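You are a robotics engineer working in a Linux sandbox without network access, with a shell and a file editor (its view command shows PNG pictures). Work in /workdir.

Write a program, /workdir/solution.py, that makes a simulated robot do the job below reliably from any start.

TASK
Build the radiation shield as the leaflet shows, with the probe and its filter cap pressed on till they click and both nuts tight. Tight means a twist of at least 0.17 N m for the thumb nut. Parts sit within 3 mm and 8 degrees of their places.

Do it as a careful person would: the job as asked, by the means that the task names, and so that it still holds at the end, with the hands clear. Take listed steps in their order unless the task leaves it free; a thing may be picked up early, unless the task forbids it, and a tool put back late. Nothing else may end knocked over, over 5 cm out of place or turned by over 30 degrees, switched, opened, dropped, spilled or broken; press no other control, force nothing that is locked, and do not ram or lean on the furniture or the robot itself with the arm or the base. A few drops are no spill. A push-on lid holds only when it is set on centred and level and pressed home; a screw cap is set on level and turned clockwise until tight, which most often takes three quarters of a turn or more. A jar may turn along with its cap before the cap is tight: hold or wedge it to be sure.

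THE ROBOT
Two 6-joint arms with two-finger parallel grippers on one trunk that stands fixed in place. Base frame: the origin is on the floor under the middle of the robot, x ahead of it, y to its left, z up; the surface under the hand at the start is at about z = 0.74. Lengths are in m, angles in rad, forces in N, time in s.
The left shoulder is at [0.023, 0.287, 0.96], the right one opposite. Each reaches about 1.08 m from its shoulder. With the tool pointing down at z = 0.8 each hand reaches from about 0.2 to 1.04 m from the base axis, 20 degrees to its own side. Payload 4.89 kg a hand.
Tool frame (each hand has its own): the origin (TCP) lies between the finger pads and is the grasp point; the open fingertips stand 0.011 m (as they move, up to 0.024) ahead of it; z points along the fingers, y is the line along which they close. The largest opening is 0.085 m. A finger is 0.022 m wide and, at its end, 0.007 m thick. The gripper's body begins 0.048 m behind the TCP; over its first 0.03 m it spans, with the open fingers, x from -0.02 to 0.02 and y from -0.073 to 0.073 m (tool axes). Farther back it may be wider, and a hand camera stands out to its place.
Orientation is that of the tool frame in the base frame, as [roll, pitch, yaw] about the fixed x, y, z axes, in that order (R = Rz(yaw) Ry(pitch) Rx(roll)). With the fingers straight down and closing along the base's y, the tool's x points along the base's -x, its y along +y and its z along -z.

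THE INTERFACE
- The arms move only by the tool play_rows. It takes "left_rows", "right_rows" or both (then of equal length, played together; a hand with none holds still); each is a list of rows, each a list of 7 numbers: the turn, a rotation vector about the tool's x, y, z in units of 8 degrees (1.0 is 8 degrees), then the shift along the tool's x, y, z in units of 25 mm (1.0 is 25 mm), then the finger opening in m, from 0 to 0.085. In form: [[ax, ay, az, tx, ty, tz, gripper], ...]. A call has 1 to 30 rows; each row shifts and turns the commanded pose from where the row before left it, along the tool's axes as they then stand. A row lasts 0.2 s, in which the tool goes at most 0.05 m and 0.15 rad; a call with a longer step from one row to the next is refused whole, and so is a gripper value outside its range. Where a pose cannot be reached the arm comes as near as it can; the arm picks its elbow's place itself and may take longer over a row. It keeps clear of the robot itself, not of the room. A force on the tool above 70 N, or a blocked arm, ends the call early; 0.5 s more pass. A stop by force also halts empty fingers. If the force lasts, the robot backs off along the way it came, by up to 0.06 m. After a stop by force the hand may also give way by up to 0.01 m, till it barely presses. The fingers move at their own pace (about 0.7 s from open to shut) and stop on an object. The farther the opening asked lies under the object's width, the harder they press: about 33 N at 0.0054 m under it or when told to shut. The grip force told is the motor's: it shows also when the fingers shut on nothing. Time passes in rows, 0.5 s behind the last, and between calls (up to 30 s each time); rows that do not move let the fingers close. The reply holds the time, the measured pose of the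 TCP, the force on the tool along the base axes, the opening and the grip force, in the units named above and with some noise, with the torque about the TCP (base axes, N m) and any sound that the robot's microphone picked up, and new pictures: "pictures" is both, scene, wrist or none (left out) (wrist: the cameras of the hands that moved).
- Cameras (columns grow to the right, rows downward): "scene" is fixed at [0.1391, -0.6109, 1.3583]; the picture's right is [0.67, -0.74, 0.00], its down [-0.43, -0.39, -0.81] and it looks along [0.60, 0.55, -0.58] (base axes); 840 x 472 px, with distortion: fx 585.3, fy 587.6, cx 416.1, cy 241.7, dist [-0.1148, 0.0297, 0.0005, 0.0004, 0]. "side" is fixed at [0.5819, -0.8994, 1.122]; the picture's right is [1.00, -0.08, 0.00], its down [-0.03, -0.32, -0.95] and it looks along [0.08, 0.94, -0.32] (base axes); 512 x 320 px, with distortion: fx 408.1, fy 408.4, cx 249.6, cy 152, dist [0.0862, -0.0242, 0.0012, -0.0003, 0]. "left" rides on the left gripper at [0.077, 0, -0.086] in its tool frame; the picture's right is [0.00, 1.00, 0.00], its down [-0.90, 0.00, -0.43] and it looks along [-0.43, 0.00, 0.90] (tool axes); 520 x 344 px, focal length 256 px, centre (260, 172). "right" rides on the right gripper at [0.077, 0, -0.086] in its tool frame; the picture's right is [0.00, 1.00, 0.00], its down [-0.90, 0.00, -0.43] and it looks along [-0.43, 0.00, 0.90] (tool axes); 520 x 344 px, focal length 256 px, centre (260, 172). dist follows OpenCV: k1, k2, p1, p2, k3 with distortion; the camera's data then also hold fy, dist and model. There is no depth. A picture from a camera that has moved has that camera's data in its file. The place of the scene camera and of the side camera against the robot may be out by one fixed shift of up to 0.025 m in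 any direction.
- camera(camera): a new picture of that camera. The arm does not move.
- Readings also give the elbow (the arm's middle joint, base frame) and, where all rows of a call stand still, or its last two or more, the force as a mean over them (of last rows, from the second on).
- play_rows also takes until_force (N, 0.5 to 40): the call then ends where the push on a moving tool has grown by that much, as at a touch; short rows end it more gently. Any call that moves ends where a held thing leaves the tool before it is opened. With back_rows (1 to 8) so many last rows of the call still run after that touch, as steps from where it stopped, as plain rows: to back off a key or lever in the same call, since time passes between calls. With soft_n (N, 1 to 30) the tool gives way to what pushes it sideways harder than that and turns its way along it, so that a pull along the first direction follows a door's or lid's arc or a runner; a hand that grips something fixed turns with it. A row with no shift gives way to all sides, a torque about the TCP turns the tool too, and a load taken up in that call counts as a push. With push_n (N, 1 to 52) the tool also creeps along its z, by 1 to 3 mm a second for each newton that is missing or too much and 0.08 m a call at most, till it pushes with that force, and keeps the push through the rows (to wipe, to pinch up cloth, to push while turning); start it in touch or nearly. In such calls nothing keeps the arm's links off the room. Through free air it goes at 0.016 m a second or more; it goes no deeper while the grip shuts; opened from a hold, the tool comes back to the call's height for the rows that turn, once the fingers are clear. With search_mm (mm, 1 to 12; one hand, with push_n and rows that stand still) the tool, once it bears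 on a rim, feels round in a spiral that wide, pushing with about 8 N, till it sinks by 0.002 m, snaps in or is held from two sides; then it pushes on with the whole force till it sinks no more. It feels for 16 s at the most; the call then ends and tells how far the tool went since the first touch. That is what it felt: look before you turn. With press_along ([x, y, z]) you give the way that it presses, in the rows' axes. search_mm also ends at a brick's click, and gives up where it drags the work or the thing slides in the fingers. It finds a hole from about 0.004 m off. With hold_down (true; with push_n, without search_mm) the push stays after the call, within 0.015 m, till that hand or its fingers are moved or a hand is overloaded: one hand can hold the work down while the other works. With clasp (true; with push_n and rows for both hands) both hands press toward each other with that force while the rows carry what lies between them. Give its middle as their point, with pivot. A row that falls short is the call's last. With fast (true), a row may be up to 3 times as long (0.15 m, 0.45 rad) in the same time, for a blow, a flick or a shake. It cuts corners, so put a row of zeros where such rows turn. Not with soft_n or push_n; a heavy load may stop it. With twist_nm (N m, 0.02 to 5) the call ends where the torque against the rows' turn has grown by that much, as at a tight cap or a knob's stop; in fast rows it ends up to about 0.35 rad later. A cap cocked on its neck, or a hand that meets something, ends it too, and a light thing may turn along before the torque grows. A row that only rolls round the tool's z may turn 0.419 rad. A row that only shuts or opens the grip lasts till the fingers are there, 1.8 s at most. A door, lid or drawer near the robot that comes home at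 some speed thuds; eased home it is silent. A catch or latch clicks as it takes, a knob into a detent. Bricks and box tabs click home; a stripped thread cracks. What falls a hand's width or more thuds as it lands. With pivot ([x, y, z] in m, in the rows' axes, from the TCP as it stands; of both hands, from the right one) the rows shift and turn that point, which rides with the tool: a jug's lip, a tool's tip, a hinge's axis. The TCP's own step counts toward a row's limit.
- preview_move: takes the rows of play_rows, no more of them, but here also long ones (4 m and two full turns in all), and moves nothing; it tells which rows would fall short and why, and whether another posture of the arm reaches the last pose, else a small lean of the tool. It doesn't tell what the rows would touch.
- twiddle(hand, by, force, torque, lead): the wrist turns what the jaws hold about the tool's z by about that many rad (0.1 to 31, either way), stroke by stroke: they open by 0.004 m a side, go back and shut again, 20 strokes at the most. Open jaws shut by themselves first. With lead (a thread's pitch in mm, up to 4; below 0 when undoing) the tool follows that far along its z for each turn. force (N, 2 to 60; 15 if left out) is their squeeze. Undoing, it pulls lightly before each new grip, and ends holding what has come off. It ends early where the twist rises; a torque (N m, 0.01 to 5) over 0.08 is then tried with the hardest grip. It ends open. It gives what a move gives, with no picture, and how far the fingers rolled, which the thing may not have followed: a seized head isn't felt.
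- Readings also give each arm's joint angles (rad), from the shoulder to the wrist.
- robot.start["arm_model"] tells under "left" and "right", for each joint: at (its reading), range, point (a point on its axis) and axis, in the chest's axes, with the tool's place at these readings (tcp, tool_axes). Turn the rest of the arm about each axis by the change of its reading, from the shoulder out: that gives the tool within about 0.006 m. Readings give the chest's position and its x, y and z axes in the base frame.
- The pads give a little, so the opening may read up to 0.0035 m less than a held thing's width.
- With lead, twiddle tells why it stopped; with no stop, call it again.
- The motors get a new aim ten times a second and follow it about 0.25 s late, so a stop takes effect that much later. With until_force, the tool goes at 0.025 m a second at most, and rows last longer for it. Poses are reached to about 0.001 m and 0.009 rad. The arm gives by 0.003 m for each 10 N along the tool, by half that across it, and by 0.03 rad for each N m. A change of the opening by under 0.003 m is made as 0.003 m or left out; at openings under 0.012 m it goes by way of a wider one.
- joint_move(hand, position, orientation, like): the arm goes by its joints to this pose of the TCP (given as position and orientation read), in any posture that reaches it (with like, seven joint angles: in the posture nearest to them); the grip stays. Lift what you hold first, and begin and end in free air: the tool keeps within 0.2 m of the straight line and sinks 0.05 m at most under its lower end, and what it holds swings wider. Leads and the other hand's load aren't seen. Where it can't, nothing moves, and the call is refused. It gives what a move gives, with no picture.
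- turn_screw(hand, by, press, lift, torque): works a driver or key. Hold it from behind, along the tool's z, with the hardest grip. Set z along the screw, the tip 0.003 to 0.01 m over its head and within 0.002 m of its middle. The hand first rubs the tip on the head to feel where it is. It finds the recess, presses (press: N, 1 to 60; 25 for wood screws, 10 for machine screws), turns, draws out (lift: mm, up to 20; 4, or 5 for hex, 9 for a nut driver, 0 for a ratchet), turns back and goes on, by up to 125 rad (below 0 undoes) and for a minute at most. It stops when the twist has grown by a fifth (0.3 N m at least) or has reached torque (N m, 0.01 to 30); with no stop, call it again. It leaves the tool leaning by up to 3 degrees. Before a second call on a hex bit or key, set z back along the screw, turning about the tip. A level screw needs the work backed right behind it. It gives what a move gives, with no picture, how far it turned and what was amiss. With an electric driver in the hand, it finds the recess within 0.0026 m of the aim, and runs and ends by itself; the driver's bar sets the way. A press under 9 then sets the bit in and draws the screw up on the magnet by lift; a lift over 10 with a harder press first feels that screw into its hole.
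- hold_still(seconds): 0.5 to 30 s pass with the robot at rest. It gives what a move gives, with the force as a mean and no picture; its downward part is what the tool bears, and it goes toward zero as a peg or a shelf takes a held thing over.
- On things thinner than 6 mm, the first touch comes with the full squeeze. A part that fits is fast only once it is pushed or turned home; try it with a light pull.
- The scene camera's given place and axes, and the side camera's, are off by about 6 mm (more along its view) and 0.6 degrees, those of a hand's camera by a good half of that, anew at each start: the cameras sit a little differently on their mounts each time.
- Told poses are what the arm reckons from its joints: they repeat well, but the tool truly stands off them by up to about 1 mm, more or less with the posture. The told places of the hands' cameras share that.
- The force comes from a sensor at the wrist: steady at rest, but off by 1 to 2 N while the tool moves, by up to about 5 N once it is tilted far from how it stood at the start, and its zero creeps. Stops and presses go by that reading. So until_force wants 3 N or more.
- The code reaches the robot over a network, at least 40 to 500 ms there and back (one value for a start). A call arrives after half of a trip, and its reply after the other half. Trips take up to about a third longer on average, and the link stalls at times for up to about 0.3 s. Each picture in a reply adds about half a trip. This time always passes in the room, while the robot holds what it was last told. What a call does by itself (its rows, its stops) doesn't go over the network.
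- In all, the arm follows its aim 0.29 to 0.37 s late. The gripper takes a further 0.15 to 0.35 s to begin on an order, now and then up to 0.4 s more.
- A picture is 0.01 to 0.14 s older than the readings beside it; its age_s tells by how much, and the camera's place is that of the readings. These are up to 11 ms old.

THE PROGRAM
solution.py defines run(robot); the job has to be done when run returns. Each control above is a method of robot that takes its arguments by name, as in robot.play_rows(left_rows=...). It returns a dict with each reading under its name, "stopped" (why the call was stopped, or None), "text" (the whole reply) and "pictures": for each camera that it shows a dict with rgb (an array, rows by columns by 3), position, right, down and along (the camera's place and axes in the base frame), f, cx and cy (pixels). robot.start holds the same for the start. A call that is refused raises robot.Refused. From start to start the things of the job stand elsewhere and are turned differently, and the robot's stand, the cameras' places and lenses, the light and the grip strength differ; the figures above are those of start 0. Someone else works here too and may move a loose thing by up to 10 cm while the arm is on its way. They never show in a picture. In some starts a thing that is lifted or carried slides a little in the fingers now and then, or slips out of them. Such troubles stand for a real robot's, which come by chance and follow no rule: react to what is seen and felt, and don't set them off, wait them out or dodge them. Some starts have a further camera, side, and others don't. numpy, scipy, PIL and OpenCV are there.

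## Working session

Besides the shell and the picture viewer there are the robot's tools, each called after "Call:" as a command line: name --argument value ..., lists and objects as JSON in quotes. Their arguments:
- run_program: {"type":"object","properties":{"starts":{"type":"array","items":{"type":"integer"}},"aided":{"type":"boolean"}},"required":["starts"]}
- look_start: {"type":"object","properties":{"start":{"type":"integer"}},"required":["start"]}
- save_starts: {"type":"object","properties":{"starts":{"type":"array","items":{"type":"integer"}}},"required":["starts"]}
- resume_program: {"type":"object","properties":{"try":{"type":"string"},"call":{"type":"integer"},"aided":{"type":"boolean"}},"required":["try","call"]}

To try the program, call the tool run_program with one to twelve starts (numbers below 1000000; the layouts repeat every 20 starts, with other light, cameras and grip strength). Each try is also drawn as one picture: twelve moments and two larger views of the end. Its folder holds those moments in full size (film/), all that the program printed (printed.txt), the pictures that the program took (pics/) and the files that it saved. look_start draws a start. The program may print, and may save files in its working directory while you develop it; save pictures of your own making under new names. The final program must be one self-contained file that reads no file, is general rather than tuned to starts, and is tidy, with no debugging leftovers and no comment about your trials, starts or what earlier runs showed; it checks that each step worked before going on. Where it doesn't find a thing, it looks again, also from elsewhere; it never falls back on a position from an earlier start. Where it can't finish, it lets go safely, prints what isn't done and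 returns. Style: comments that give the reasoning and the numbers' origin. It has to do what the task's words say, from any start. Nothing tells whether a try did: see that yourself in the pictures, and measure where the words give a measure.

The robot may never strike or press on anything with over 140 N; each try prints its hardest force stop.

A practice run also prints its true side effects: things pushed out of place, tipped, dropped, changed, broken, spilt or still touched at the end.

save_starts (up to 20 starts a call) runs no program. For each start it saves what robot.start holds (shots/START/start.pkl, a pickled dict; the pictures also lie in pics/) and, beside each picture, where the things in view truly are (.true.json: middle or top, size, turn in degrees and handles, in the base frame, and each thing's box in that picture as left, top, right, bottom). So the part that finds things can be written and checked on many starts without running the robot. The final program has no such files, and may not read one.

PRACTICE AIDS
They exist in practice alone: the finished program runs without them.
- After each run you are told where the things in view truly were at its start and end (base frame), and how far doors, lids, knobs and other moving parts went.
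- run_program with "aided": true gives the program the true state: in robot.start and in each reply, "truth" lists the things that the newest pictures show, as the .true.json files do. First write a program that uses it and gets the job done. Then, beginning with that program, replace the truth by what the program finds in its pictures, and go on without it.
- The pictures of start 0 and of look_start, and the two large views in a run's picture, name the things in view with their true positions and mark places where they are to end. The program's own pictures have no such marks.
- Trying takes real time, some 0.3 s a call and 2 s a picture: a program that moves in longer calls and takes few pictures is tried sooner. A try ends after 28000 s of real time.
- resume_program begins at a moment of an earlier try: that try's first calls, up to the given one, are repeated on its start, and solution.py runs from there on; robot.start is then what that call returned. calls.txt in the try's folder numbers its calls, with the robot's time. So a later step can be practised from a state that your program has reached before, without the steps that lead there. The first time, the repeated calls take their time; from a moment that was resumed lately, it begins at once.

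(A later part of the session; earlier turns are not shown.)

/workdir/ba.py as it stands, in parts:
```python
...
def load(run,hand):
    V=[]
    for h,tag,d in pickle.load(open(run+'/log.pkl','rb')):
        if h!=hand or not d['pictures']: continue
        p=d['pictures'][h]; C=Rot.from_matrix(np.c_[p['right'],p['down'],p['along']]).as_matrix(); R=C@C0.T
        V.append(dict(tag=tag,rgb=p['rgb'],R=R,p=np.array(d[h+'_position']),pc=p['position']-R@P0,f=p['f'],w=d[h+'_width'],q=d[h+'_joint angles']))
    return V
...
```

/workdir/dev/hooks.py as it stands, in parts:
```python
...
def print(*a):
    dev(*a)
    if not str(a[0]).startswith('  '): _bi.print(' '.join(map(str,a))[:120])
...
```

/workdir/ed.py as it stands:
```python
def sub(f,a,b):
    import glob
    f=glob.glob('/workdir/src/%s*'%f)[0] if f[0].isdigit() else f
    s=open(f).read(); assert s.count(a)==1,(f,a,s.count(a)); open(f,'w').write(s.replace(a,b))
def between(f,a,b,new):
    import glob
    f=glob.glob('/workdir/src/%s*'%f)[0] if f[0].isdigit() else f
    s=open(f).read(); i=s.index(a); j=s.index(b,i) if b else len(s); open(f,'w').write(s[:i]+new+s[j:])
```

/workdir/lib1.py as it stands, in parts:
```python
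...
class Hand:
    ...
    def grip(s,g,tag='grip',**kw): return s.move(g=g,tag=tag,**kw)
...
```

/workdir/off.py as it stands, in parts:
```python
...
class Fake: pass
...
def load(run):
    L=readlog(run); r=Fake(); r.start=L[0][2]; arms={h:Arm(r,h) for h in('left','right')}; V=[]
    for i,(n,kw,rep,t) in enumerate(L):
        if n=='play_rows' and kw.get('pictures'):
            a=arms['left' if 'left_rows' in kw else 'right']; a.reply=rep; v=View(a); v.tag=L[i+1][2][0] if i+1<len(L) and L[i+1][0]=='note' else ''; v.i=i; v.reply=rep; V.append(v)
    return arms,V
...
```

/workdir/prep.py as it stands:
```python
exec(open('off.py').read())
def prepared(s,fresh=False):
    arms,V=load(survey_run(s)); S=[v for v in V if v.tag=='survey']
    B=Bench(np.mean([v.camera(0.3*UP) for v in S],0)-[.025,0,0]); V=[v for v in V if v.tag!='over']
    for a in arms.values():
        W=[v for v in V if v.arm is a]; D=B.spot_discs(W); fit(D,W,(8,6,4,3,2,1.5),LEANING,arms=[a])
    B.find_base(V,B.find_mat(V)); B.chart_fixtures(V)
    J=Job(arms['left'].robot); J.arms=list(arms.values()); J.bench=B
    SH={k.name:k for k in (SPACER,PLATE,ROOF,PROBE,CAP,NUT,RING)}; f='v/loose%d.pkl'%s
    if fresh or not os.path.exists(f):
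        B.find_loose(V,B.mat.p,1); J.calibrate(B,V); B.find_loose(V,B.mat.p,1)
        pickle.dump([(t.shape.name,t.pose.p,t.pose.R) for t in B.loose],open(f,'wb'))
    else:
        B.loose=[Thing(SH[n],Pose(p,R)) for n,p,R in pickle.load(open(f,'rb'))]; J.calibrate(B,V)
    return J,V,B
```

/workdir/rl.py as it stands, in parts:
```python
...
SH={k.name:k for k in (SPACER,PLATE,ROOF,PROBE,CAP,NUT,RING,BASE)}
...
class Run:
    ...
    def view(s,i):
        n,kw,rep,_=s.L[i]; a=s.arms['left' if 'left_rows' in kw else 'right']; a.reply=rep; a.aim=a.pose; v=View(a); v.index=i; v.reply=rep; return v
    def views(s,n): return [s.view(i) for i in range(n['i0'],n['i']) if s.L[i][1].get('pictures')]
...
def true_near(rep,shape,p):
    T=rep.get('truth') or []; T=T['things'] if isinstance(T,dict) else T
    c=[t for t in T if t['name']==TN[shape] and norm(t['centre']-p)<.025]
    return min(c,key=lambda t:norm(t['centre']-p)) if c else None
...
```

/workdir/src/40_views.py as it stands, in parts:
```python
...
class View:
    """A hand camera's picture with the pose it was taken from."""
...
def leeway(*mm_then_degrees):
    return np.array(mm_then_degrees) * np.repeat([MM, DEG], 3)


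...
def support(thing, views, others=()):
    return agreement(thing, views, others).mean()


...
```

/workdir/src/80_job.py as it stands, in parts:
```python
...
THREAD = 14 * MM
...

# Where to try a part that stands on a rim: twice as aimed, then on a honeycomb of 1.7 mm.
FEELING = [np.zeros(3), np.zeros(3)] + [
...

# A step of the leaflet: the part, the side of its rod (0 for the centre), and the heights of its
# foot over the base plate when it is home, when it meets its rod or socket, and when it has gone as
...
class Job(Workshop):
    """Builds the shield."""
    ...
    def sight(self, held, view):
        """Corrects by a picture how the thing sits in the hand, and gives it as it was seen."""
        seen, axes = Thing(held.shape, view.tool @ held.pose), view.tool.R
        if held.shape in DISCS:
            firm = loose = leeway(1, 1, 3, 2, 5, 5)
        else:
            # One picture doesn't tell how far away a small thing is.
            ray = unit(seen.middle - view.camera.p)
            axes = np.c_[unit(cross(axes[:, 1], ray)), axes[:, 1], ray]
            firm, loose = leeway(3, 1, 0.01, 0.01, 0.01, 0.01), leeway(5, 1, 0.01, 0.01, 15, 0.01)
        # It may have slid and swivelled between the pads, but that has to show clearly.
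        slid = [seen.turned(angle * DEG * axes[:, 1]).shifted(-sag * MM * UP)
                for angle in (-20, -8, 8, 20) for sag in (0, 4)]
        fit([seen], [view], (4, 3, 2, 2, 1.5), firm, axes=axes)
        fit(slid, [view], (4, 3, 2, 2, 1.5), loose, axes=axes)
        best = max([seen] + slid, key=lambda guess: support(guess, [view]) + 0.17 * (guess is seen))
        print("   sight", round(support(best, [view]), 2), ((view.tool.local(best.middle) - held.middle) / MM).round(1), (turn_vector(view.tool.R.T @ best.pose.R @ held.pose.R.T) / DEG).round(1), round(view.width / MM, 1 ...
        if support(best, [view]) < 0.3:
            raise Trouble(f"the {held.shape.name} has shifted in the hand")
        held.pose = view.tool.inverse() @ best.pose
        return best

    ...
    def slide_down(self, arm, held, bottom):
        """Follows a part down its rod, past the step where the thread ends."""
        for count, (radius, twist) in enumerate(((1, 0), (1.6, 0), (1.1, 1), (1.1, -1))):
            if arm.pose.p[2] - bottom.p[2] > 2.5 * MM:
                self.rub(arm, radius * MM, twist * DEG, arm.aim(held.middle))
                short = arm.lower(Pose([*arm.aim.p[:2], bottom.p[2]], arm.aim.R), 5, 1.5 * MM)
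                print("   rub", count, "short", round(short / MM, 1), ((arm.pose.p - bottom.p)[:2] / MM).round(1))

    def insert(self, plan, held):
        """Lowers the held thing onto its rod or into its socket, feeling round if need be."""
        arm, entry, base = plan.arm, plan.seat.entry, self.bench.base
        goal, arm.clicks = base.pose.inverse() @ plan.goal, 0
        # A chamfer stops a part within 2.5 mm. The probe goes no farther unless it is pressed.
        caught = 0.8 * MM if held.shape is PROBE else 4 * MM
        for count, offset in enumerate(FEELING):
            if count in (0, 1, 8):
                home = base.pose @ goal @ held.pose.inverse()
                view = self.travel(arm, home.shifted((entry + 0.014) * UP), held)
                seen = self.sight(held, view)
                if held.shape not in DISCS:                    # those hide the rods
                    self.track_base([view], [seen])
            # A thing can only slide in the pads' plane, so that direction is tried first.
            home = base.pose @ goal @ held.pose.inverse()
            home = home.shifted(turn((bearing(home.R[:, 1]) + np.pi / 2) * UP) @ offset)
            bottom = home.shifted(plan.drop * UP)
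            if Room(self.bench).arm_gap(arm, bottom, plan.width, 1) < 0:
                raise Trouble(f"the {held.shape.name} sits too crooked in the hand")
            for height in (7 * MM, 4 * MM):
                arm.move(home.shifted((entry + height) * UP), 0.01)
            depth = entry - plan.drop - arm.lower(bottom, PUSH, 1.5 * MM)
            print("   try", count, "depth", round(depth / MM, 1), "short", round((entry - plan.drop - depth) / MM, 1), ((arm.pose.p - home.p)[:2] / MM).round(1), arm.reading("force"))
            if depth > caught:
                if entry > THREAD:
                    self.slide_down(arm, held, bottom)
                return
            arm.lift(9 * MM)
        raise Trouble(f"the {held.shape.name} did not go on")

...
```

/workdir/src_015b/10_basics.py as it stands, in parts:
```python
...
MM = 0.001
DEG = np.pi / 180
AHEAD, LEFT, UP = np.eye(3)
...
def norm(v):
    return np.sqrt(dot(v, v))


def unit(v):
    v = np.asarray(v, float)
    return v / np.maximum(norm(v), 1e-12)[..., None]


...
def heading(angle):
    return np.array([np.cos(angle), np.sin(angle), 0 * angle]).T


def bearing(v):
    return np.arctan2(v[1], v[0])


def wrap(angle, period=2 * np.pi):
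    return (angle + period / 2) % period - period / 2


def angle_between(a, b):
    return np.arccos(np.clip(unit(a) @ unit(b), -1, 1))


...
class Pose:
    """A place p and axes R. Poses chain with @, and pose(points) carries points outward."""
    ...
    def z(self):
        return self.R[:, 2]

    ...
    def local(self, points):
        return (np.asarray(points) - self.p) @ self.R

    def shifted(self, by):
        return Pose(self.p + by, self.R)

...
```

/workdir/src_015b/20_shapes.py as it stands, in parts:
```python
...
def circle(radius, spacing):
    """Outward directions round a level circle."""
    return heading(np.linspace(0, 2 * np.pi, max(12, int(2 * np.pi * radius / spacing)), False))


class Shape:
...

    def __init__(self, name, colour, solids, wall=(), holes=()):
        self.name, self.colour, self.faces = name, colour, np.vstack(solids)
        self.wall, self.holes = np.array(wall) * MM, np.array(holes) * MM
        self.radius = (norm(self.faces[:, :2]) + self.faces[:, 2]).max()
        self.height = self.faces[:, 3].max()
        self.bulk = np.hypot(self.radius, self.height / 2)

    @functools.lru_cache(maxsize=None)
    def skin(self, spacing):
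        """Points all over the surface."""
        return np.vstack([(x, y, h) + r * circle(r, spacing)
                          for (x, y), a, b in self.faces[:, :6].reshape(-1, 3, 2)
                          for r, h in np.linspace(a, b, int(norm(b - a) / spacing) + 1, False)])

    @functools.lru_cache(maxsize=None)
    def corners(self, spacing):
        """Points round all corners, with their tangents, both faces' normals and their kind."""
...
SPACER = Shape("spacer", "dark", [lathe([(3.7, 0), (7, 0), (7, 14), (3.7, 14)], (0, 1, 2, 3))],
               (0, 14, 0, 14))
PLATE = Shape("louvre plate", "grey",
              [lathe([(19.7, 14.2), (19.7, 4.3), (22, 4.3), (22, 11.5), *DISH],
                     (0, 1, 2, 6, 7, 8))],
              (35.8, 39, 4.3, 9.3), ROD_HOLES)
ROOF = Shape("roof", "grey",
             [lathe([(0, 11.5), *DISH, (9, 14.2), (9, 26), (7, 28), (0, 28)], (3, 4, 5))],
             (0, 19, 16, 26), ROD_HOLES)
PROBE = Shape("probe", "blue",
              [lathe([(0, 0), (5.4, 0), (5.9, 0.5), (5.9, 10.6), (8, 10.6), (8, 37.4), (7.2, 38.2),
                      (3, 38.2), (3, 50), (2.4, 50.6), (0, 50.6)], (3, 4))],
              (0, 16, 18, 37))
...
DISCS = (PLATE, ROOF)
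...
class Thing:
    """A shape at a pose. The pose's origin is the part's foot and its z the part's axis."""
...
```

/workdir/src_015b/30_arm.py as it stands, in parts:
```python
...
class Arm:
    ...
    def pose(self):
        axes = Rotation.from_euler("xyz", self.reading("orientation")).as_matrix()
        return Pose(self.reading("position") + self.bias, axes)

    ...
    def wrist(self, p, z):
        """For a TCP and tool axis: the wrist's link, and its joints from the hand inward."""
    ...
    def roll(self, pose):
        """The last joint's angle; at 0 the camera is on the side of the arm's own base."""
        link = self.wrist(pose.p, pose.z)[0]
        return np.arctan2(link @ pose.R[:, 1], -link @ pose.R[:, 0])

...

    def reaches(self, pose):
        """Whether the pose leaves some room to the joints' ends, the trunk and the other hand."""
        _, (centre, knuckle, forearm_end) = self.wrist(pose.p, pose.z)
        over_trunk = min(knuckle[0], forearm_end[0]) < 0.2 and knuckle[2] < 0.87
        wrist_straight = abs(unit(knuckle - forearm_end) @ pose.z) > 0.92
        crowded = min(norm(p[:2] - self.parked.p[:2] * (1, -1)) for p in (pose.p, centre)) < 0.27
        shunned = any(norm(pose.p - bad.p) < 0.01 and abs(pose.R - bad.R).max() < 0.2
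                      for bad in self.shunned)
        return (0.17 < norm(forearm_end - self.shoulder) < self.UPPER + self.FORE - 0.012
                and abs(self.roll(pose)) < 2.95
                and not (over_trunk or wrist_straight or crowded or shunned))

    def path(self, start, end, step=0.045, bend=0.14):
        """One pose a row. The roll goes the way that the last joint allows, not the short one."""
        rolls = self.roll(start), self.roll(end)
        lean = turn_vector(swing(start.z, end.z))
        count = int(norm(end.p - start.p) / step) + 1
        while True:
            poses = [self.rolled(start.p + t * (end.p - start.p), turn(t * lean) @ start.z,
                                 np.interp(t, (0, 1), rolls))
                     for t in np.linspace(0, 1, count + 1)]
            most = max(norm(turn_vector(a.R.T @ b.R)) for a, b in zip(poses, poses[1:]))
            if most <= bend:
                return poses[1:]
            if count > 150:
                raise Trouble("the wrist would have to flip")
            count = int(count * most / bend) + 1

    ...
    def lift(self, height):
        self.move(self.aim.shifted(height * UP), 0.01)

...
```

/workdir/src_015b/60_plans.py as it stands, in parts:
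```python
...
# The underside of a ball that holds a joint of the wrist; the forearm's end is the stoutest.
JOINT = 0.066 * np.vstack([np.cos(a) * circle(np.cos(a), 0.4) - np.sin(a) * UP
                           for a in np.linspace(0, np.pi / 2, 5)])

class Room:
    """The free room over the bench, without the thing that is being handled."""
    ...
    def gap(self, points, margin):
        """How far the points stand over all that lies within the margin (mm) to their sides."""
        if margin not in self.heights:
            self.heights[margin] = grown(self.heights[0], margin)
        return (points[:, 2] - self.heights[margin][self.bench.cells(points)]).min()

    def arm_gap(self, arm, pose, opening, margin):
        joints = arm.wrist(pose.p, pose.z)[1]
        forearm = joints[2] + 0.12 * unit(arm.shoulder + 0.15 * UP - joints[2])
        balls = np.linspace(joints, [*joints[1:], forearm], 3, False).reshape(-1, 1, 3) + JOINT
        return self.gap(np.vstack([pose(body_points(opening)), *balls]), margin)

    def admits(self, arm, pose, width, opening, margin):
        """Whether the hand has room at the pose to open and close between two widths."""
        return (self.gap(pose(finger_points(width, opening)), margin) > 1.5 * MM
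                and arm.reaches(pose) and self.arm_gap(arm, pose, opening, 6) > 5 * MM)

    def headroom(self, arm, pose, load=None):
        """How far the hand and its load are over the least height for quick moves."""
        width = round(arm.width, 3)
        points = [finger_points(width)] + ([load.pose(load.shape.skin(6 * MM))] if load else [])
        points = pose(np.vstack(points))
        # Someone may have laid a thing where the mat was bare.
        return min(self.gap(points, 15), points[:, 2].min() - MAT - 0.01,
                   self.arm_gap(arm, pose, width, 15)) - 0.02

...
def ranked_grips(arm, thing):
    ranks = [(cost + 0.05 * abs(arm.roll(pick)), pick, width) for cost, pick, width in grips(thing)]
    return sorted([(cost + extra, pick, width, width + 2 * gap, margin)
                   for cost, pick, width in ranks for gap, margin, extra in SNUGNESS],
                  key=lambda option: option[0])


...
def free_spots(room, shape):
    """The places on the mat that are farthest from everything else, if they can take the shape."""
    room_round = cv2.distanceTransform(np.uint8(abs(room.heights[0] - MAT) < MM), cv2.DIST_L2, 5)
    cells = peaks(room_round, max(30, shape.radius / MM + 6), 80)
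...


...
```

```bash
cd /workdir && cat > q1.py <<'E'
exec(open('rl.py').read())
rows=[]
for d in sorted(glob.glob('runs/01[4589]_*')):
    try: R=Run(d[5:].replace('_start','_')); B=R.job.bench; B.mat
    except Exception as e: continue
    best=None
    for i,e in enumerate(R.L):
        if e[0]=='play_rows':
            side='left' if 'left_rows' in e[1] else 'right'; r=e[2]; a=R.arms[side]; a.reply=r
            J=a.wrist(a.pose.p,a.pose.z)[1]; le=[l[:200] for l in r['text'].split('\n') if 'leant' in l]
            row=(round(J[2,2]*1000),R.name,i,(B.mat.local(J[2])*1000).round()[:2],(B.mat.local(J[1])*1000).round()[:2],np.array(r[side+'_joint angles']),le)
            if le: rows.append(row)
            elif best is None or row[0]<best[0]: best=row
    if best[0]<850: rows.append(best)
    del R
for r in sorted(rows,key=lambda r:r[0]): print(*r)
E
python q1.py; python - <<'E'
import cv2
a=cv2.imread('/workdir/runs/019_start417/film/09_1138s.png'); print(a.shape)
E
```

```text
812 019_400 381 [-196. -234.] [-240. -107.] [0.33 1.07 0.   1.62 4.   1.64 0.02] []
813 014_104 374 [-210. -236.] [-242. -106.] [ 0.24  0.96  0.    2.28  4.55  1.56 -0.01] []
816 015_218 429 [-174. -159.] [-250.  -50.] [0.61 0.95 0.   2.18 4.39 2.16 0.17] []
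816 019_417 412 [-171.  -96.] [-249.   13.] [0.62 1.05 0.   1.64 3.95 2.17 0.18] ['the right forearm leant on something, up to 19 N']
817 019_404 393 [-185. -232.] [-216. -102.] [ 0.24  0.94  0.    2.22  4.47  1.29 -0.07] []
817 019_417 414 [-171.  -96.] [-249.   13.] [0.62 1.06 0.   1.64 3.94 2.17 0.18] ['the right forearm leant on something, up to 11 N']
818 019_118 522 [-174. -162.] [-250.  -52.] [0.61 0.94 0.   2.19 4.39 2.15 0.17] []
822 014_119 446 [-158.   30.] [-247.  -70.] [0.72 1.12 0.   1.43 3.66 2.51 0.38] []
822 015_109 445 [-124. -217.] [-209. -113.] [0.69 0.93 0.   2.3  4.54 1.73 0.04] []
822 015_111 400 [-162.  -30.] [-249.   72.] [ 0.7   1.1   0.    1.48  3.71  2.49 -2.78] []
823 014_100 54 [-177.  -80.] [-248.   34.] [ 0.56  1.15  0.    1.34  3.46  2.3  -2.72] []
823 018_114 382 [-162.  -31.] [-249.   71.] [ 0.7   1.09  0.    1.49  3.72  2.48 -2.8 ] []
823 019_408 434 [-147.  -28.] [-250.   57.] [0.88 1.   0.   1.79 3.79 2.65 0.5 ] []
823 019_411 420 [-164.  -33.] [-250.   69.] [ 0.7   1.09  0.    1.5   3.72  2.48 -2.78] []
827 018_300 55 [-179.  -81.] [-249.   33.] [ 0.55  1.14  0.    1.35  3.46  2.29 -2.72] []
836 019_417 411 [-171.  -98.] [-249.   11.] [0.62 1.01 0.   1.66 3.93 2.16 0.18] []
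836 019_419 101 [-181. -206.] [-238.  -85.] [0.44 0.95 0.   1.85 3.93 1.72 0.07] []
838 014_117 103 [-180. -139.] [-252.  -25.] [0.56 0.98 0.   1.76 3.8  2.08 0.27] []
838 018_312 112 [-179. -138.] [-250.  -25.] [0.56 0.98 0.   1.75 3.79 2.08 0.27] []
839 015_101 87 [-145.   80.] [-250.   -3.] [ 0.9   0.98  0.    1.75  3.44  2.56 -2.37] []
842 019_405 476 [-203. -294.] [-213. -161.] [ 0.07  0.94  0.    2.56  4.76  1.13 -0.13] []
844 014_112 110 [-170.  -81.] [-250.   27.] [0.64 1.01 0.   1.63 3.56 2.37 0.49] []
846 019_412 115 [-169.  -79.] [-249.   28.] [0.64 1.   0.   1.62 3.54 2.37 0.51] []
849 019_418 461 [-166.   75.] [-277.  150.] [ 0.98  0.97  0.    1.71  3.36  2.32 -2.45] []
(400, 640, 3)
```

View /workdir/runs/019_start417/film/09_1138s.png

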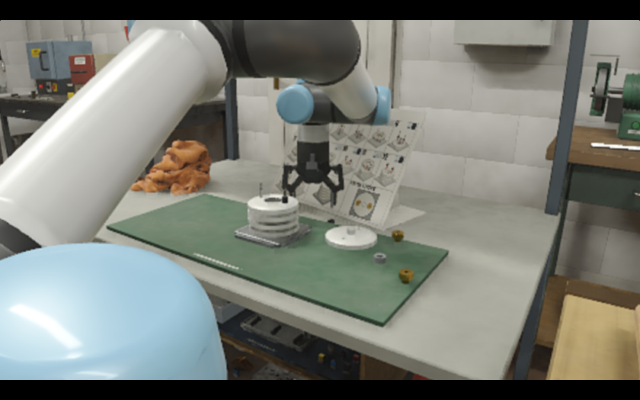

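```bash
cd /workdir && cp -r src src_019 && cat ed.py plantest.py && cat > q4.py <<'E'
# replays all sights of discs against the truth
exec(open('rl.py').read())
import io,contextlib
S=pickle.load(open('sights.pkl','rb'))
r=Fake(); r.start=S[0]['rep']; job=Job(r); arms={a.side:a for a in job.arms}
E=[]
for s in S:
    if SH[s['held'][1]] not in DISCS or not s['first']: continue
    a=arms[s['side']]; a.mount=Pose(*s['cal'][:2]); a.bias=s['cal'][2]; a.reply=s['rep']; v=View(a)
    held=Thing(SH[s['held'][1]],Pose(*s['held'][2:])); prior=Thing(held.shape,v.tool@held.pose)
    tr=true_near(s['rep'],held.shape,prior.middle)
    if tr is None or prior.pose.z[2]<.9: continue
    try:
        with contextlib.redirect_stdout(io.StringIO()): th=job.sight(held,v)
    except Trouble: print(s['run'],s['t'],'TROUBLE',tr); continue
    yaw=lambda t: wrap(bearing(t.pose.R[:,1])/DEG-tr['yaw'],180)
    row=[yaw(prior),yaw(th),*((th.middle-tr['centre'])/MM),angle_between(th.pose.z,UP)/DEG-tr['tilt'],tr['tilt'],support(th,[v])]
    E.append(row)
    if abs(row[0])>1.2 or abs(row[1])>1.2 or abs(np.array(row[2:6])).max()>1.6 or tr['tilt']>2: print(s['run'],s['t'],held.shape.name,np.round(row,2))
E=np.array(E); print(len(E),E.mean(0),E.std(0))
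E
python q4.py
```

```text
def sub(f,a,b):
    import glob
    f=glob.glob('/workdir/src/%s*'%f)[0] if f[0].isdigit() else f
    s=open(f).read(); assert s.count(a)==1,(f,a,s.count(a)); open(f,'w').write(s.replace(a,b))
def between(f,a,b,new):
    import glob
    f=glob.glob('/workdir/src/%s*'%f)[0] if f[0].isdigit() else f
    s=open(f).read(); i=s.index(a); j=s.index(b,i) if b else len(s); open(f,'w').write(s[:i]+new+s[j:])
exec(open('prep.py').read())
def desc(p):
    g=p.thing.pose.inverse()@p.pick; tool=p.goal@g; o,w,lo,hi=p.thing.shape.wall; c=p.pick.local(p.thing.pose((lo+hi)/2*UP))
    return 't%d>%d az%d x%d d%.0f g%.0f dr%.0f'%(np.arcsin(-p.pick.R[2,0])/DEG,angle_between(tool.z,-UP)/DEG,bearing(tool.z)/DEG,round(c[0]/MM),(fingertip(p.width)-c[2])/MM,(p.opening-p.width)/2/MM,p.drop/MM)
def seats(J):
    yield PROBE,Seat(spun(J.on_base(0,4*MM),24),8*MM),J.on_base(0,1.5*MM)
    yield CAP,Seat(spun(J.on_base(0,39.7*MM),24),12*MM,5*MM),J.on_base(0,39.7*MM)
    for k in range(5):
        for sh,side,h,bore in((SPACER,-1,k*STOREY,0),(SPACER,1,k*STOREY,0),(PLATE if k<4 else ROOF,0,k*STOREY+.014-DECK,DECK)):
            e=ROD_LENGTH-h-bore; yield sh,Seat(spun(J.on_base(side,h),2 if sh in DISCS else 24),e,e-.01),J.on_base(side,h)
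    for side in(-1,1): yield NUT,Seat(spun(J.on_base(side,ROD_LENGTH-.011),24),.011),J.on_base(side,5*STOREY)
for s in map(int,sys.argv[2:]):
    J,V,B=prepared(s); out=[]; T0=time.time()
    for shape,seat,final in seats(J):
        for k in range(5):
            t0=time.time(); th=sorted([t for t in B.loose if t.shape is shape],key=J.handiness,reverse=True)
            p=next(filter(None,plans(B,J.arms,th,seat)),None); dt=' %.0fs'%(time.time()-t0) if time.time()-t0>3 else ''
            if p is None: out.append(shape.name[-5:]+' NONE(%d)'%len(th)+dt); break
            if sys.argv[1]=='v' or abs(p.pick.z[2])<.98 or p.opening-p.width<.009 or p.seat is not seat or p.arm is not nearest_first(J.arms,p.thing)[0]: out.append('%s%s %s %s%s'%(p.thing.shape.name[-4:],'*%d'%(angle_between(p.goal.z,UP)/DEG+.5) if p.seat is not seat else '',p.arm.side[0],desc(p),dt))
            B.loose.remove(p.thing)
            if p.seat is seat: break
            B.loose.append(Thing(p.thing.shape,p.goal))
        B.built.append(Thing(shape,final))
    print(s,'%.0fs'%(time.time()-T0),' | '.join(out),flush=True)
015_218 955.4 louvre plate [-1.11 -1.75 -0.49 -0.12  0.24 -0.31  1.    0.67]
019_118 902.2 TROUBLE {'name': 'louvre plate', 'centre': [0.551, -0.059, 0.861], 'size': [0.109, 0.109, 0.014], 'yaw': 90.0, 'tilt': 9, 'foot_top_z': [0.842, 0.879]}
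019_118 1026.3 louvre plate [ 0.36  2.01 -0.67  0.27 -0.19  0.27  0.    0.67]
019_409 448.5 louvre plate [-0.31 -6.77 -0.24  0.97  0.13  0.32  5.    0.67]
145 [ 0.02 -0.04 -0.15  0.21  0.15  0.19  0.37  0.71] [0.36 0.75 0.41 0.48 0.41 0.36 0.68 0.08]
```

```bash
cd /workdir && python - <<'E'
from ed import *
sub('80','''            firm = loose = leeway(1, 1, 3, 2, 5, 5)
''','''            # The rod holes hardly show over the white shield, but a disc doesn't spin in the grip.
            firm = loose = leeway(1, 1, 3, 2, 5, 0.01)
''')
between('80','# Where to try a part that stands','# A step of the leaflet','''# Where to try a part that stands on a rim: twice as aimed, then all round at 1.8 mm.
FEELING = [0 * UP] * 2 + [1.8 * MM * heading(a * DEG) for a in (0, 180, 60, 240, 120, 300)]

''')
sub('80','if count in (0, 1, 8):','if count < 2:')
sub('80','''                if entry > THREAD:
                    self.slide_down(arm, held, bottom)
                return
            arm.lift(9 * MM)
''','''                if entry > THREAD:
                    self.slide_down(arm, held, bottom)
                return
            arm.lift(max(depth, 0) + 8 * MM)
''')
sub('80','''        # A chamfer stops a part within 2.5 mm. The probe goes no farther unless it is pressed.
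        caught = 0.8 * MM if held.shape is PROBE else 4 * MM
''','''        # A chamfer stops a part within 2.5 mm, but a disc that has found only one rod tips in the
        # grip and seems to go farther. The probe goes hardly in at all unless it is pressed.
        caught = {PROBE: 0.8, PLATE: 7, ROOF: 7}.get(held.shape, 4) * MM
''')
sub('60','''        width = round(arm.width, 3)
        points = [finger_points(width)] + ([load.pose(load.shape.skin(6 * MM))] if load else [])
        points = pose(np.vstack(points))
''','''        # Empty fingers may go to their new opening on the way, and reach farther as they close.
        widths = np.linspace(arm.width, arm.width if load else arm.opening, 4).round(3)
        points = pose(finger_points(*np.unique(widths)))
        if load:
            points = np.vstack([points, (pose @ load.pose)(load.shape.skin(6 * MM))])
''')
sub('60','self.arm_gap(arm, pose, width, 15)) - 0.02','self.arm_gap(arm, pose, widths.max(), 15)) - 0.02')
sub('60','''JOINT = 0.066 * np.vstack([np.cos(a) * circle(np.cos(a), 0.4) - np.sin(a) * UP
                           for a in np.linspace(0, np.pi / 2, 5)])''','''JOINT = 0.07 * np.vstack([np.cos(a) * circle(np.cos(a), 0.4) - np.sin(a) * UP
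                          for a in np.array([0, 25, 45, 63, 78, 90]) * DEG])''')
sub('60','''@functools.lru_cache(maxsize=None)
def finger_points''','''@functools.lru_cache(maxsize=32)
def finger_points''')
between('30','    def reaches(self, pose):','    def path(','''    def reaches(self, pose):
        """Whether the pose leaves some room to the joints' ends, the trunk and the other hand."""
        link, (centre, knuckle, forearm_end) = self.wrist(pose.p, pose.z)
        span = norm(forearm_end - self.shoulder)
        if not 0.17 < span < self.UPPER + self.FORE - 0.012 or abs(self.roll(pose)) > 2.95:
            return False
        forearm_pitch = (angle_between(forearm_end - self.shoulder, UP) + np.arccos(
            (self.FORE ** 2 + span ** 2 - self.UPPER ** 2) / (2 * self.FORE * span)))
        wrist_folded = forearm_pitch - angle_between(link, UP) > 3.1
        wrist_straight = abs(unit(knuckle - forearm_end) @ pose.z) > 0.92
        over_trunk = min(knuckle[0], forearm_end[0]) < 0.2 and knuckle[2] < 0.87
        crowded = min(norm(p[:2] - self.parked.p[:2] * (1, -1)) for p in (pose.p, centre)) < 0.27
        shunned = any(norm(pose.p - bad.p) < 0.01 and abs(pose.R - bad.R).max() < 0.2
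                      for bad in self.shunned)
        return not (wrist_folded or wrist_straight or over_trunk or crowded or shunned)

''')
E
cat > q1.py <<'E'
exec(open('rl.py').read())
for name in ('019_405','019_118','019_115','019_404'):
    R=Run(name); E=[]; Q=[]; bad=[]
    for i,e in enumerate(R.L):
        if e[0]=='play_rows':
            side='left' if 'left_rows' in e[1] else 'right'; r=e[2]; self=R.arms[side]; self.reply=r; pose=self.pose
            link, (centre, knuckle, forearm_end) = self.wrist(pose.p, pose.z); span = norm(forearm_end - self.shoulder)
            fp = (angle_between(forearm_end - self.shoulder, UP) + np.arccos((self.FORE ** 2 + span ** 2 - self.UPPER ** 2) / (2 * self.FORE * span)))
            q=r[side+'_joint angles']; Q.append(q); E.append(fp-angle_between(link,UP)+np.pi/2-q[4])
            if not self.reaches(pose): bad.append(i)
    print(name,np.abs(E).max(),np.min(Q,0),np.max(Q,0),len(bad),bad[:8])
E
python q1.py; python q4.py
```

```text
019_405 0.00653512510846932 [-0.92 -0.47  0.    0.88  0.66  1.11 -2.62] [1.02 1.08 0.   2.69 4.77 2.63 2.62] 83 [458, 460, 461, 462, 463, 464, 466, 467]
019_118 0.004070332818263633 [-0.84 -0.48  0.    0.87  0.75  1.21 -2.89] [0.94 1.14 0.   2.68 4.39 2.59 2.62] 0 []
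019_115 0.004081847797453353 [-0.84 -0.64  0.    0.95  0.78  1.15 -2.62] [0.88 1.09 0.   2.69 3.16 2.3  2.62] 0 []
019_404 0.0033763664017956163 [-0.84 -0.47  0.    0.94  0.88  1.21 -2.89] [0.81 1.07 0.   2.55 4.47 2.46 2.62] 0 []
019_118 902.2 louvre plate [ 0.27 -0.22 -0.87  0.28  0.45 -1.12  9.    0.53]
019_409 448.5 louvre plate [-0.31 -0.55 -0.28  0.97  0.18  0.32  5.    0.7 ]
146 [ 0.02  0.01 -0.15  0.22  0.15  0.19  0.42  0.71] [0.36 0.36 0.41 0.48 0.41 0.38 0.99 0.08]
```

```bash
cd /workdir && (python plantest.py q 0 1 2 3 4 5 6 7 8 9 > o1.txt 2>&1 & python plantest.py q 10 11 12 13 14 15 16 17 18 19 > o2.txt 2>&1; wait); cat o1.txt o2.txt | cut -c1-520
```

```text
0 13s robe r t25>64 az90 x3 d3 g5 dr0 |  cap*90 r t0>0 az179 x3 d3 g4 dr0 |  cap l t25>65 az15 x0 d2 g5 dr2 |  nut r t-14>74 az-29 x0 d3 g5 dr0
1 17s robe*90 r t0>0 az-95 x0 d2 g5 dr0 | robe l t25>65 az-89 x0 d2 g5 dr0 |  cap r t15>74 az-89 x0 d3 g5 dr5 | acer r t-14>15 az-134 x-6 d4 g2 dr0 5s
2 12s robe*90 r t0>0 az179 x0 d3 g5 dr0 | robe r t25>65 az-89 x0 d2 g5 dr0 |  cap r t14>74 az-89 x0 d3 g5 dr5
3 13s robe*90 r t0>0 az0 x0 d3 g5 dr0 | robe l t25>64 az89 x0 d2 g5 dr0 |  cap r t15>74 az-90 x0 d3 g5 dr5
4 12s robe r t-35>54 az165 x-3 d2 g5 dr0 |  cap r t14>74 az-89 x0 d3 g5 dr5 | acer r t-14>74 az30 x-3 d3 g5 dr14
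5 16s robe r t25>64 az-90 x3 d3 g5 dr0 |  cap*90 r t0>0 az179 x0 d3 g5 dr0 |  cap l t25>64 az0 x0 d2 g5 dr2 | acer r t-14>15 az-120 x-6 d4 g5 dr13 | acer r t-14>15 az-150 x0 d2 g5 dr0 | pacer NONE(0) |  nut r t-14>15 az-135 x0 d7 g5 dr0
6 17s robe r t-35>54 az0 x-3 d2 g5 dr0 |  cap r t24>64 az-89 x0 d1 g5 dr2 | acer r t0>0 az11 x-6 d5 g2 dr0 4s
7 26s robe r t25>64 az-89 x0 d1 g5 dr0 |  cap*90 r t0>0 az0 x6 d3 g5 dr0 |  cap l t14>75 az90 x0 d3 g5 dr5 | acer r t-15>14 az-134 x-6 d4 g5 dr13 | acer l t0>0 az1 x-6 d5 g2 dr0 10s | acer r t0>0 az1 x6 d5 g4 dr0 3s
8 15s robe*90 r t14>14 az0 x6 d3 g5 dr0 | robe l t25>65 az89 x0 d2 g5 dr0 |  cap r t15>69 az-90 x0 d3 g5 dr5
9 15s robe r t25>64 az-90 x6 d4 g5 dr0 |  cap r t14>74 az-90 x0 d3 g5 dr5 | acer r t-14>14 az-120 x-3 d3 g5 dr27
10 12s robe r t25>64 az89 x6 d4 g5 dr0 |  cap r t25>65 az89 x0 d1 g5 dr2
11 12s robe r t25>64 az89 x3 d3 g5 dr0 |  cap r t-14>69 az-15 x3 d2 g5 dr5 | acer*90 r t0>0 az-95 x6 d3 g5 dr0 | acer l t14>74 az-120 x3 d3 g5 dr11
12 19s acer*0 r t0>0 az-170 x-6 d5 g4 dr0 5s | robe*90 r t0>0 az179 x0 d3 g5 dr0 | robe r t25>65 az90 x0 d2 g5 dr0 |  cap r t-25>64 az15 x0 d1 g5 dr2 | acer r t0>0 az135 x-6 d5 g4 dr0
13 14s robe r t25>64 az90 x0 d2 g5 dr0 |  cap r t-35>54 az0 x-3 d1 g5 dr2 | acer r t15>14 az45 x6 d4 g5 dr30
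14 12s robe r t24>64 az90 x0 d1 g5 dr0 |  cap r t24>64 az90 x0 d1 g5 dr2 | acer r t-15>75 az-14 x-3 d3 g5 dr17
15 22s robe r t25>64 az-90 x0 d-0 g5 dr0 |  cap r t14>77 az-90 x0 d2 g5 dr5 | acer r t0>0 az17 x6 d5 g4 dr15 3s | acer r t-34>34 az-120 x-6 d2 g5 dr0 3s | acer r t0>0 az17 x6 d5 g4 dr0 3s | acer r t-25>24 az-120 x-6 d3 g4 dr0 4s
16 15s robe*90 r t0>0 az179 x-3 d3 g5 dr0 | robe l t25>64 az89 x0 d2 g5 dr0 |  cap r t14>74 az-90 x0 d3 g5 dr5 | acer r t-14>15 az-135 x-6 d4 g5 dr13 |  nut r t-15>14 az134 x0 d4 g5 dr0
17 16s robe r t24>64 az89 x0 d2 g4 dr0 |  cap r t-25>64 az0 x0 d2 g5 dr2 | acer*90 r t0>0 az-88 x6 d3 g5 dr0 3s | acer l t14>75 az14 x3 d3 g5 dr17 | pacer NONE(1)
18 20s robe r t14>74 az-90 x0 d3 g5 dr0 |  cap r t14>75 az-89 x-6 d2 g4 dr0 | acer r t15>75 az134 x3 d3 g5 dr11 | acer r t-14>73 az0 x-3 d1 g4 dr11 |  nut*90 r t35>55 az0 x6 d1 g4 dr5 10s |  nut l t-14>75 az-30 x0 d3 g5 dr0
19 13s robe*90 r t0>0 az179 x0 d3 g5 dr0 | robe r t25>65 az89 x0 d2 g5 dr0 |  cap r t-25>64 az0 x0 d1 g5 dr2 | acer l t-15>74 az29 x-3 d3 g5 dr11
```

```bash
cd /workdir && cat prep.py && cat > q1.py <<'E'
import sys; sys.argv=['x','q','17']
src=open('plantest.py').read().replace("if p is None: out.append(","if p is None: raise StopIteration; out.append(")
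try: exec(src)
except StopIteration: pass
t=th[0]; print(t.middle*1000,t.pose.z,len(B.built),[(x.shape.name,(x.middle*1000).round()) for x in B.loose]); room=Room(B,t)
print(free_spots(room,SPACER))
for arm in J.arms:
    ok=[(round(c,2),p,w,o,m) for c,p,w,o,m in ranked_grips(arm,t) if room.admits(arm,p,w,o,m)]
    print(arm.side,len(ok),[(c,p.z,arm.reaches(p.shifted(.06*UP))) for c,p,w,o,m in ok[:3]])
    fo=[(c,p,w,o,m) for c,p,w,o,m in ranked_grips(arm,t) if room.gap(p(finger_points(w,o)),m)>1.5*MM]
    seen=set()
    for c,p,w,o,m in fo:
        if p.R.tobytes() not in seen: seen.add(p.R.tobytes()); print('  ',round(c,2),p.z,p.R[:,0],arm.reaches(p),round(arm.roll(p),2),round(1000*room.arm_gap(arm,p,o,6)))
E
python q1.py
```

```text
exec(open('off.py').read())
def prepared(s,fresh=False):
    arms,V=load(survey_run(s)); S=[v for v in V if v.tag=='survey']
    B=Bench(np.mean([v.camera(0.3*UP) for v in S],0)-[.025,0,0]); V=[v for v in V if v.tag!='over']
    for a in arms.values():
        W=[v for v in V if v.arm is a]; D=B.spot_discs(W); fit(D,W,(8,6,4,3,2,1.5),LEANING,arms=[a])
    B.find_base(V,B.find_mat(V)); B.chart_fixtures(V)
    J=Job(arms['left'].robot); J.arms=list(arms.values()); J.bench=B
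    SH={k.name:k for k in (SPACER,PLATE,ROOF,PROBE,CAP,NUT,RING)}; f='v/loose%d.pkl'%s
    if fresh or not os.path.exists(f):
        B.find_loose(V,B.mat.p,1); J.calibrate(B,V); B.find_loose(V,B.mat.p,1)
        pickle.dump([(t.shape.name,t.pose.p,t.pose.R) for t in B.loose],open(f,'wb'))
    else:
        B.loose=[Thing(SH[n],Pose(p,R)) for n,p,R in pickle.load(open(f,'rb'))]; J.calibrate(B,V)
    return J,V,B
[ 518.55 -378.18  747.06] [0.26 0.96 0.  ] 15 [('roof', array([ 765., -171.,  765.])), ('thumb nut', array([ 648., -347.,  760.])), ('thumb nut', array([ 815., -259.,  760.])), ('probe stand', array([ 700., -271.,  756.])), ('spacer', array([ 519., -378.,  747.]))]
[array([0.65, 0.21, 0.75]), array([0.72, 0.17, 0.75]), array([ 0.61, -0.2 ,  0.75]), array([0.72, 0.25, 0.75])]
left 0 []
right 0 []
```

```bash
cd /workdir && sed -e "s/exec(open('prep.py').read())/exec(open('rl.py').read())/" -e "s/for s in map(int,sys.argv\[2:\]):/for s in sys.argv[2:]:/" -e "s/J,V,B=prepared(s);/R=Run(s); J=R.job; B=J.bench; del R;/" plantest.py > plantest2.py && (python plantest2.py q 019_417 019_405 019_400 019_404 019_418 014_117 019_411 > o1.txt 2>&1 & python plantest2.py q 019_419 019_412 019_408 019_118 018_114 018_1025 019_115 > o2.txt 2>&1; wait); cat o1.txt o2.txt | cut -c1-420
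```

```text
019_417 15s robe r t25>64 az90 x0 d1 g5 dr0 |  cap r t-25>64 az0 x0 d1 g5 dr2 | acer r t-14>75 az-14 x-6 d3 g5 dr20
019_405 24s robe r t24>64 az-89 x0 d1 g5 dr0 |  cap*90 r t0>0 az0 x3 d3 g5 dr0 |  cap l t25>64 az0 x0 d2 g5 dr2 | acer r t-14>14 az-119 x-6 d4 g5 dr13 3s | acer r t-14>14 az-149 x0 d2 g5 dr0 3s | acer r t0>0 az91 x6 d5 g2 dr0 5s |  nut r t-14>14 az-134 x0 d7 g5 dr0
019_400 15s robe r t25>64 az89 x3 d3 g5 dr0 |  cap*90 r t0>0 az179 x6 d3 g4 dr0 |  cap l t25>65 az14 x0 d2 g5 dr2 |  nut r t-14>74 az-30 x0 d3 g5 dr0
019_404 13s robe r t-35>54 az165 x-3 d2 g5 dr0 |  cap r t14>74 az-89 x0 d3 g5 dr5 | acer r t-15>74 az30 x-3 d2 g5 dr14
019_418 21s robe r t14>74 az-90 x0 d3 g5 dr0 |  cap r t14>75 az-90 x-6 d1 g4 dr0 | acer r t15>74 az134 x3 d3 g5 dr11 | acer r t-15>74 az-15 x0 d1 g5 dr8 |  nut*90 r t35>54 az0 x6 d1 g4 dr5 11s |  nut l t-14>75 az-30 x0 d3 g5 dr0
014_117 14s robe r t25>64 az90 x3 d3 g5 dr0 |  cap r t-25>64 az-14 x0 d2 g5 dr2 | acer*90 r t0>0 az-89 x6 d3 g5 dr0 | acer l t14>74 az-119 x3 d3 g5 dr11
019_411 14s robe r t25>65 az90 x0 d1 g5 dr0 |  cap r t-25>64 az-14 x0 d1 g5 dr2 | acer*90 r t0>0 az-90 x6 d3 g5 dr0 | acer l t14>75 az-119 x3 d3 g5 dr11
019_419 14s robe*90 r t0>0 az179 x0 d3 g5 dr0 | robe r t25>65 az90 x0 d2 g5 dr0 |  cap r t-25>64 az14 x0 d1 g5 dr2 | acer l t14>75 az-119 x0 d2 g5 dr8
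019_412 24s acer*0 r t0>0 az48 x-6 d5 g4 dr0 6s | robe*90 r t0>0 az179 x0 d3 g5 dr0 | robe r t25>64 az89 x0 d2 g5 dr0 |  cap r t-24>64 az0 x0 d2 g5 dr2 | acer r t0>0 az-75 x-6 d5 g4 dr0
019_408 14s robe*90 r t0>0 az179 x3 d3 g5 dr0 | robe l t25>64 az89 x0 d2 g5 dr0 |  cap r t14>75 az-90 x0 d3 g5 dr5
019_118 22s robe r t14>74 az-90 x0 d3 g5 dr0 |  cap r t14>75 az-90 x-6 d1 g4 dr0 | acer r t-14>74 az14 x-3 d3 g4 dr14 | acer r t14>75 az-90 x3 d3 g5 dr11 |  nut*90 r t-44>44 az0 x-6 d0 g4 dr2 11s |  nut l t-14>75 az-30 x0 d3 g5 dr0
018_114 13s robe r t25>64 az90 x0 d1 g5 dr0 |  cap r t-35>55 az15 x-3 d2 g5 dr5 | acer r t-14>74 az-14 x-3 d3 g5 dr17
018_1025 21s robe r t25>64 az-90 x3 d3 g5 dr0 |  cap*90 r t0>0 az179 x3 d3 g5 dr0 |  cap l t25>64 az0 x0 d2 g5 dr2 | acer r t-14>14 az-120 x-6 d4 g5 dr13 | acer r t-14>15 az-150 x0 d2 g5 dr0 | acer r t-15>15 az119 x6 d-0 g4 dr0 5s |  nut r t-14>15 az-135 x0 d7 g5 dr0
019_115 22s robe r t25>64 az-90 x3 d3 g5 dr0 |  cap r t14>75 az-90 x0 d3 g5 dr5 | acer r t-24>24 az-120 x-6 d3 g5 dr8 3s | acer r t0>0 az9 x6 d5 g4 dr0 3s | acer r t-24>24 az-120 x-6 d1 g4 dr0 4s
```

```bash
cd /workdir && grep -h " tw " runs/019_*/dev.txt | grep -v None | cut -c6-220 | head -30; python - <<'E'
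exec(open('/workdir/rl.py').read())
R=Run('019_404')
e=[e for e in R.L if e[0]=='twiddle'][-1]
print('\n'.join(l for l in e[2]['text'].split('\n') if not l.startswith(('left','chest')))[:900])
E
grep -c "heard: snap" runs/019_*/dev.txt | tr '\n' ' '; grep -h heard runs/019_*/dev.txt | cut -d: -f2 | sort | uniq -c; grep -h "built filter" runs/019_*/dev.txt | cut -c1-50 | paste - -
```

```text
   tw the twist at the wrist rose to the torque asked for 2.443 [-0.1  0.4 -0.8]
   tw the twist at the wrist rose to the torque asked for 2.443 [-0.4  0.3  0. ]
   tw the twist at the wrist rose to the torque asked for 2.391 [-0.6 -0.1  0. ]
   tw the twist at the wrist rose to the torque asked for 2.374 [ 0.3  0.6 -0.1]
   tw the twist at the wrist rose to the torque asked for 2.601 [ 0.3 -0.5 -0.6]
   tw the twist at the wrist rose to the torque asked for 3.246 [-1.1  1.1 -0.5]
   tw the twist at the wrist rose to the torque asked for 2.443 [ 0.2  0.5 -0.4]
   tw the twist at the wrist rose to the torque asked for 2.443 [ 0.7  0.5 -0.3]
   tw the twist at the wrist rose to the torque asked for 2.426 [-0.2 -0.2  0.4]
   tw the twist at the wrist rose to the torque asked for 2.426 [-0.7  1.2 -0.5]
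   tw the twist at the wrist rose to the torque asked for 3.072 [-0.3 -0.8  0.6]
   tw the twist at the wrist rose to the torque asked for 2.635 [-0.1  0.7 -0.1]
   tw the twist at the wrist rose to the torque asked for 2.88 [ 0.3  0.5 -0.6]
   tw the twist at the wrist rose to the torque asked for 2.234 [0.1 0.6 0.2]
   tw the twist at the wrist rose to the torque asked for 3.683 [ 0.1 -0.8  0.2]
   tw the twist at the wrist rose to the torque asked for 2.845 [-0.1  0.3  0. ]
   tw the twist at the wrist rose to the torque asked for 3.281 [-1.1 -0.  -0.7]
   tw the twist at the wrist rose to the torque asked for 3.299 [-1.7  0.7 -1. ]
   tw the twist at the wrist rose to the torque asked for 2.601 [-0.4 -0.3  0. ]
   tw the twist at the wrist rose to the torque asked for 2.845 [ 0.   0.3 -0.2]
   tw the twist at the wrist rose to the torque asked for 3.246 [-0.8  0.1 -0.2]
   tw the twist at the wrist rose to the torque asked for 2.705 [ 0.2  0.4 -0.3]
time: 1619.8
right_position: [0.6011, -0.0768, 0.8846]
right_orientation: [-3.135, -0.014, -2.891]
right_force: [-0.1, 0.6, -0.2]
right_mean force: [-0.07, 0.57, -0.15]
right_ft_torque: [-0.08, -0.02, -0.04]
right_width: 0.0352
right_grasp_force: 0.1
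right_joint angles: [0.356, 0.485, 0.0, 1.646, 2.115, 1.576, 0.105]
right_elbow: [0.2433, -0.3439, 1.3359]
fingers rolled: 2.443
strokes: 3
stopped: the twist at the wrist rose to the torque asked for
runs/019_start115/dev.txt:2 runs/019_start118/dev.txt:2 runs/019_start400/dev.txt:2 runs/019_start404/dev.txt:2 runs/019_start405/dev.txt:2 runs/019_start408/dev.txt:2 runs/019_start409/dev.txt:2 runs/019_start411/dev.txt:2 runs/019_start412/dev.txt:2 runs/019_start417/dev.txt:2 runs/019_start418/dev.txt:2 runs/019_start419/dev.txt:2      24  snap
      1  thud
 287    built filter cap [ 0.8 -0.6  0.6] 1.4 [0.7	 299    built filter cap [ 0.8 -0.6  0.1] 1.1 [0.7
 329    built filter cap [-0.  -0.4 -1. ] 1.7 [0.7	 284    built filter cap [ 0.2 -0.3  1. ] 0.9 [0.7
 308    built filter cap [ 0.2 -0.1 -0.5] 1.5 [0.8	 380    built filter cap [0.3 0.  1. ] 0.7 [0.85 0
 411    built filter cap [ 0.1  0.  -0.5] 0.5 [0.8	 311    built filter cap [ 0.  -0.4  1. ] 1.1 [0.8
 338    built filter cap [ 0.1 -0.1 -0. ] 0.5 [0.7	 441    built filter cap [ 1.1 -0.1  0. ] 1.6 [0.7
 471    built filter cap [ 0.3 -0.  -1.1] 1.8 [0.7	 327    built filter cap [ 0.8 -0.8  0.6] 1.9 [0.7
 351    built filter cap [ 0.4 -0.2 -0.9] 1.1 [0.7	 289    built filter cap [-0.1  0.3  1. ] 1.3 [0.8
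 317    built filter cap [ 0.2  0.1 -0.5] 0.6 [0.8	 280    built filter cap [ 0.2 -0.4  0.8] 2.2 [0.7
 313    built filter cap [ 0.8  0.2 -0.5] 1.8 [0.7	 354    built filter cap [0.1 0.4 1.1] 0.7 [0.89 0
 385    built filter cap [-0.4  0.2  0.2] 1.0 [0.8	 294    built filter cap [ 0.4 -0.   0.9] 0.9 [0.8
 319    built filter cap [ 0.5  0.  -0.6] 0.5 [0.8	 285    built filter cap [ 0.2 -0.2  1.1] 1.6 [0.7
 316    built filter cap [ 0.6  0.  -0.4] 1.0 [0.7	 346    built filter cap [ 0.2 -0.2  0.7] 2.0 [0.7
 379    built filter cap [ 0.4 -0.  -0.5] 1.7 [0.7	
```

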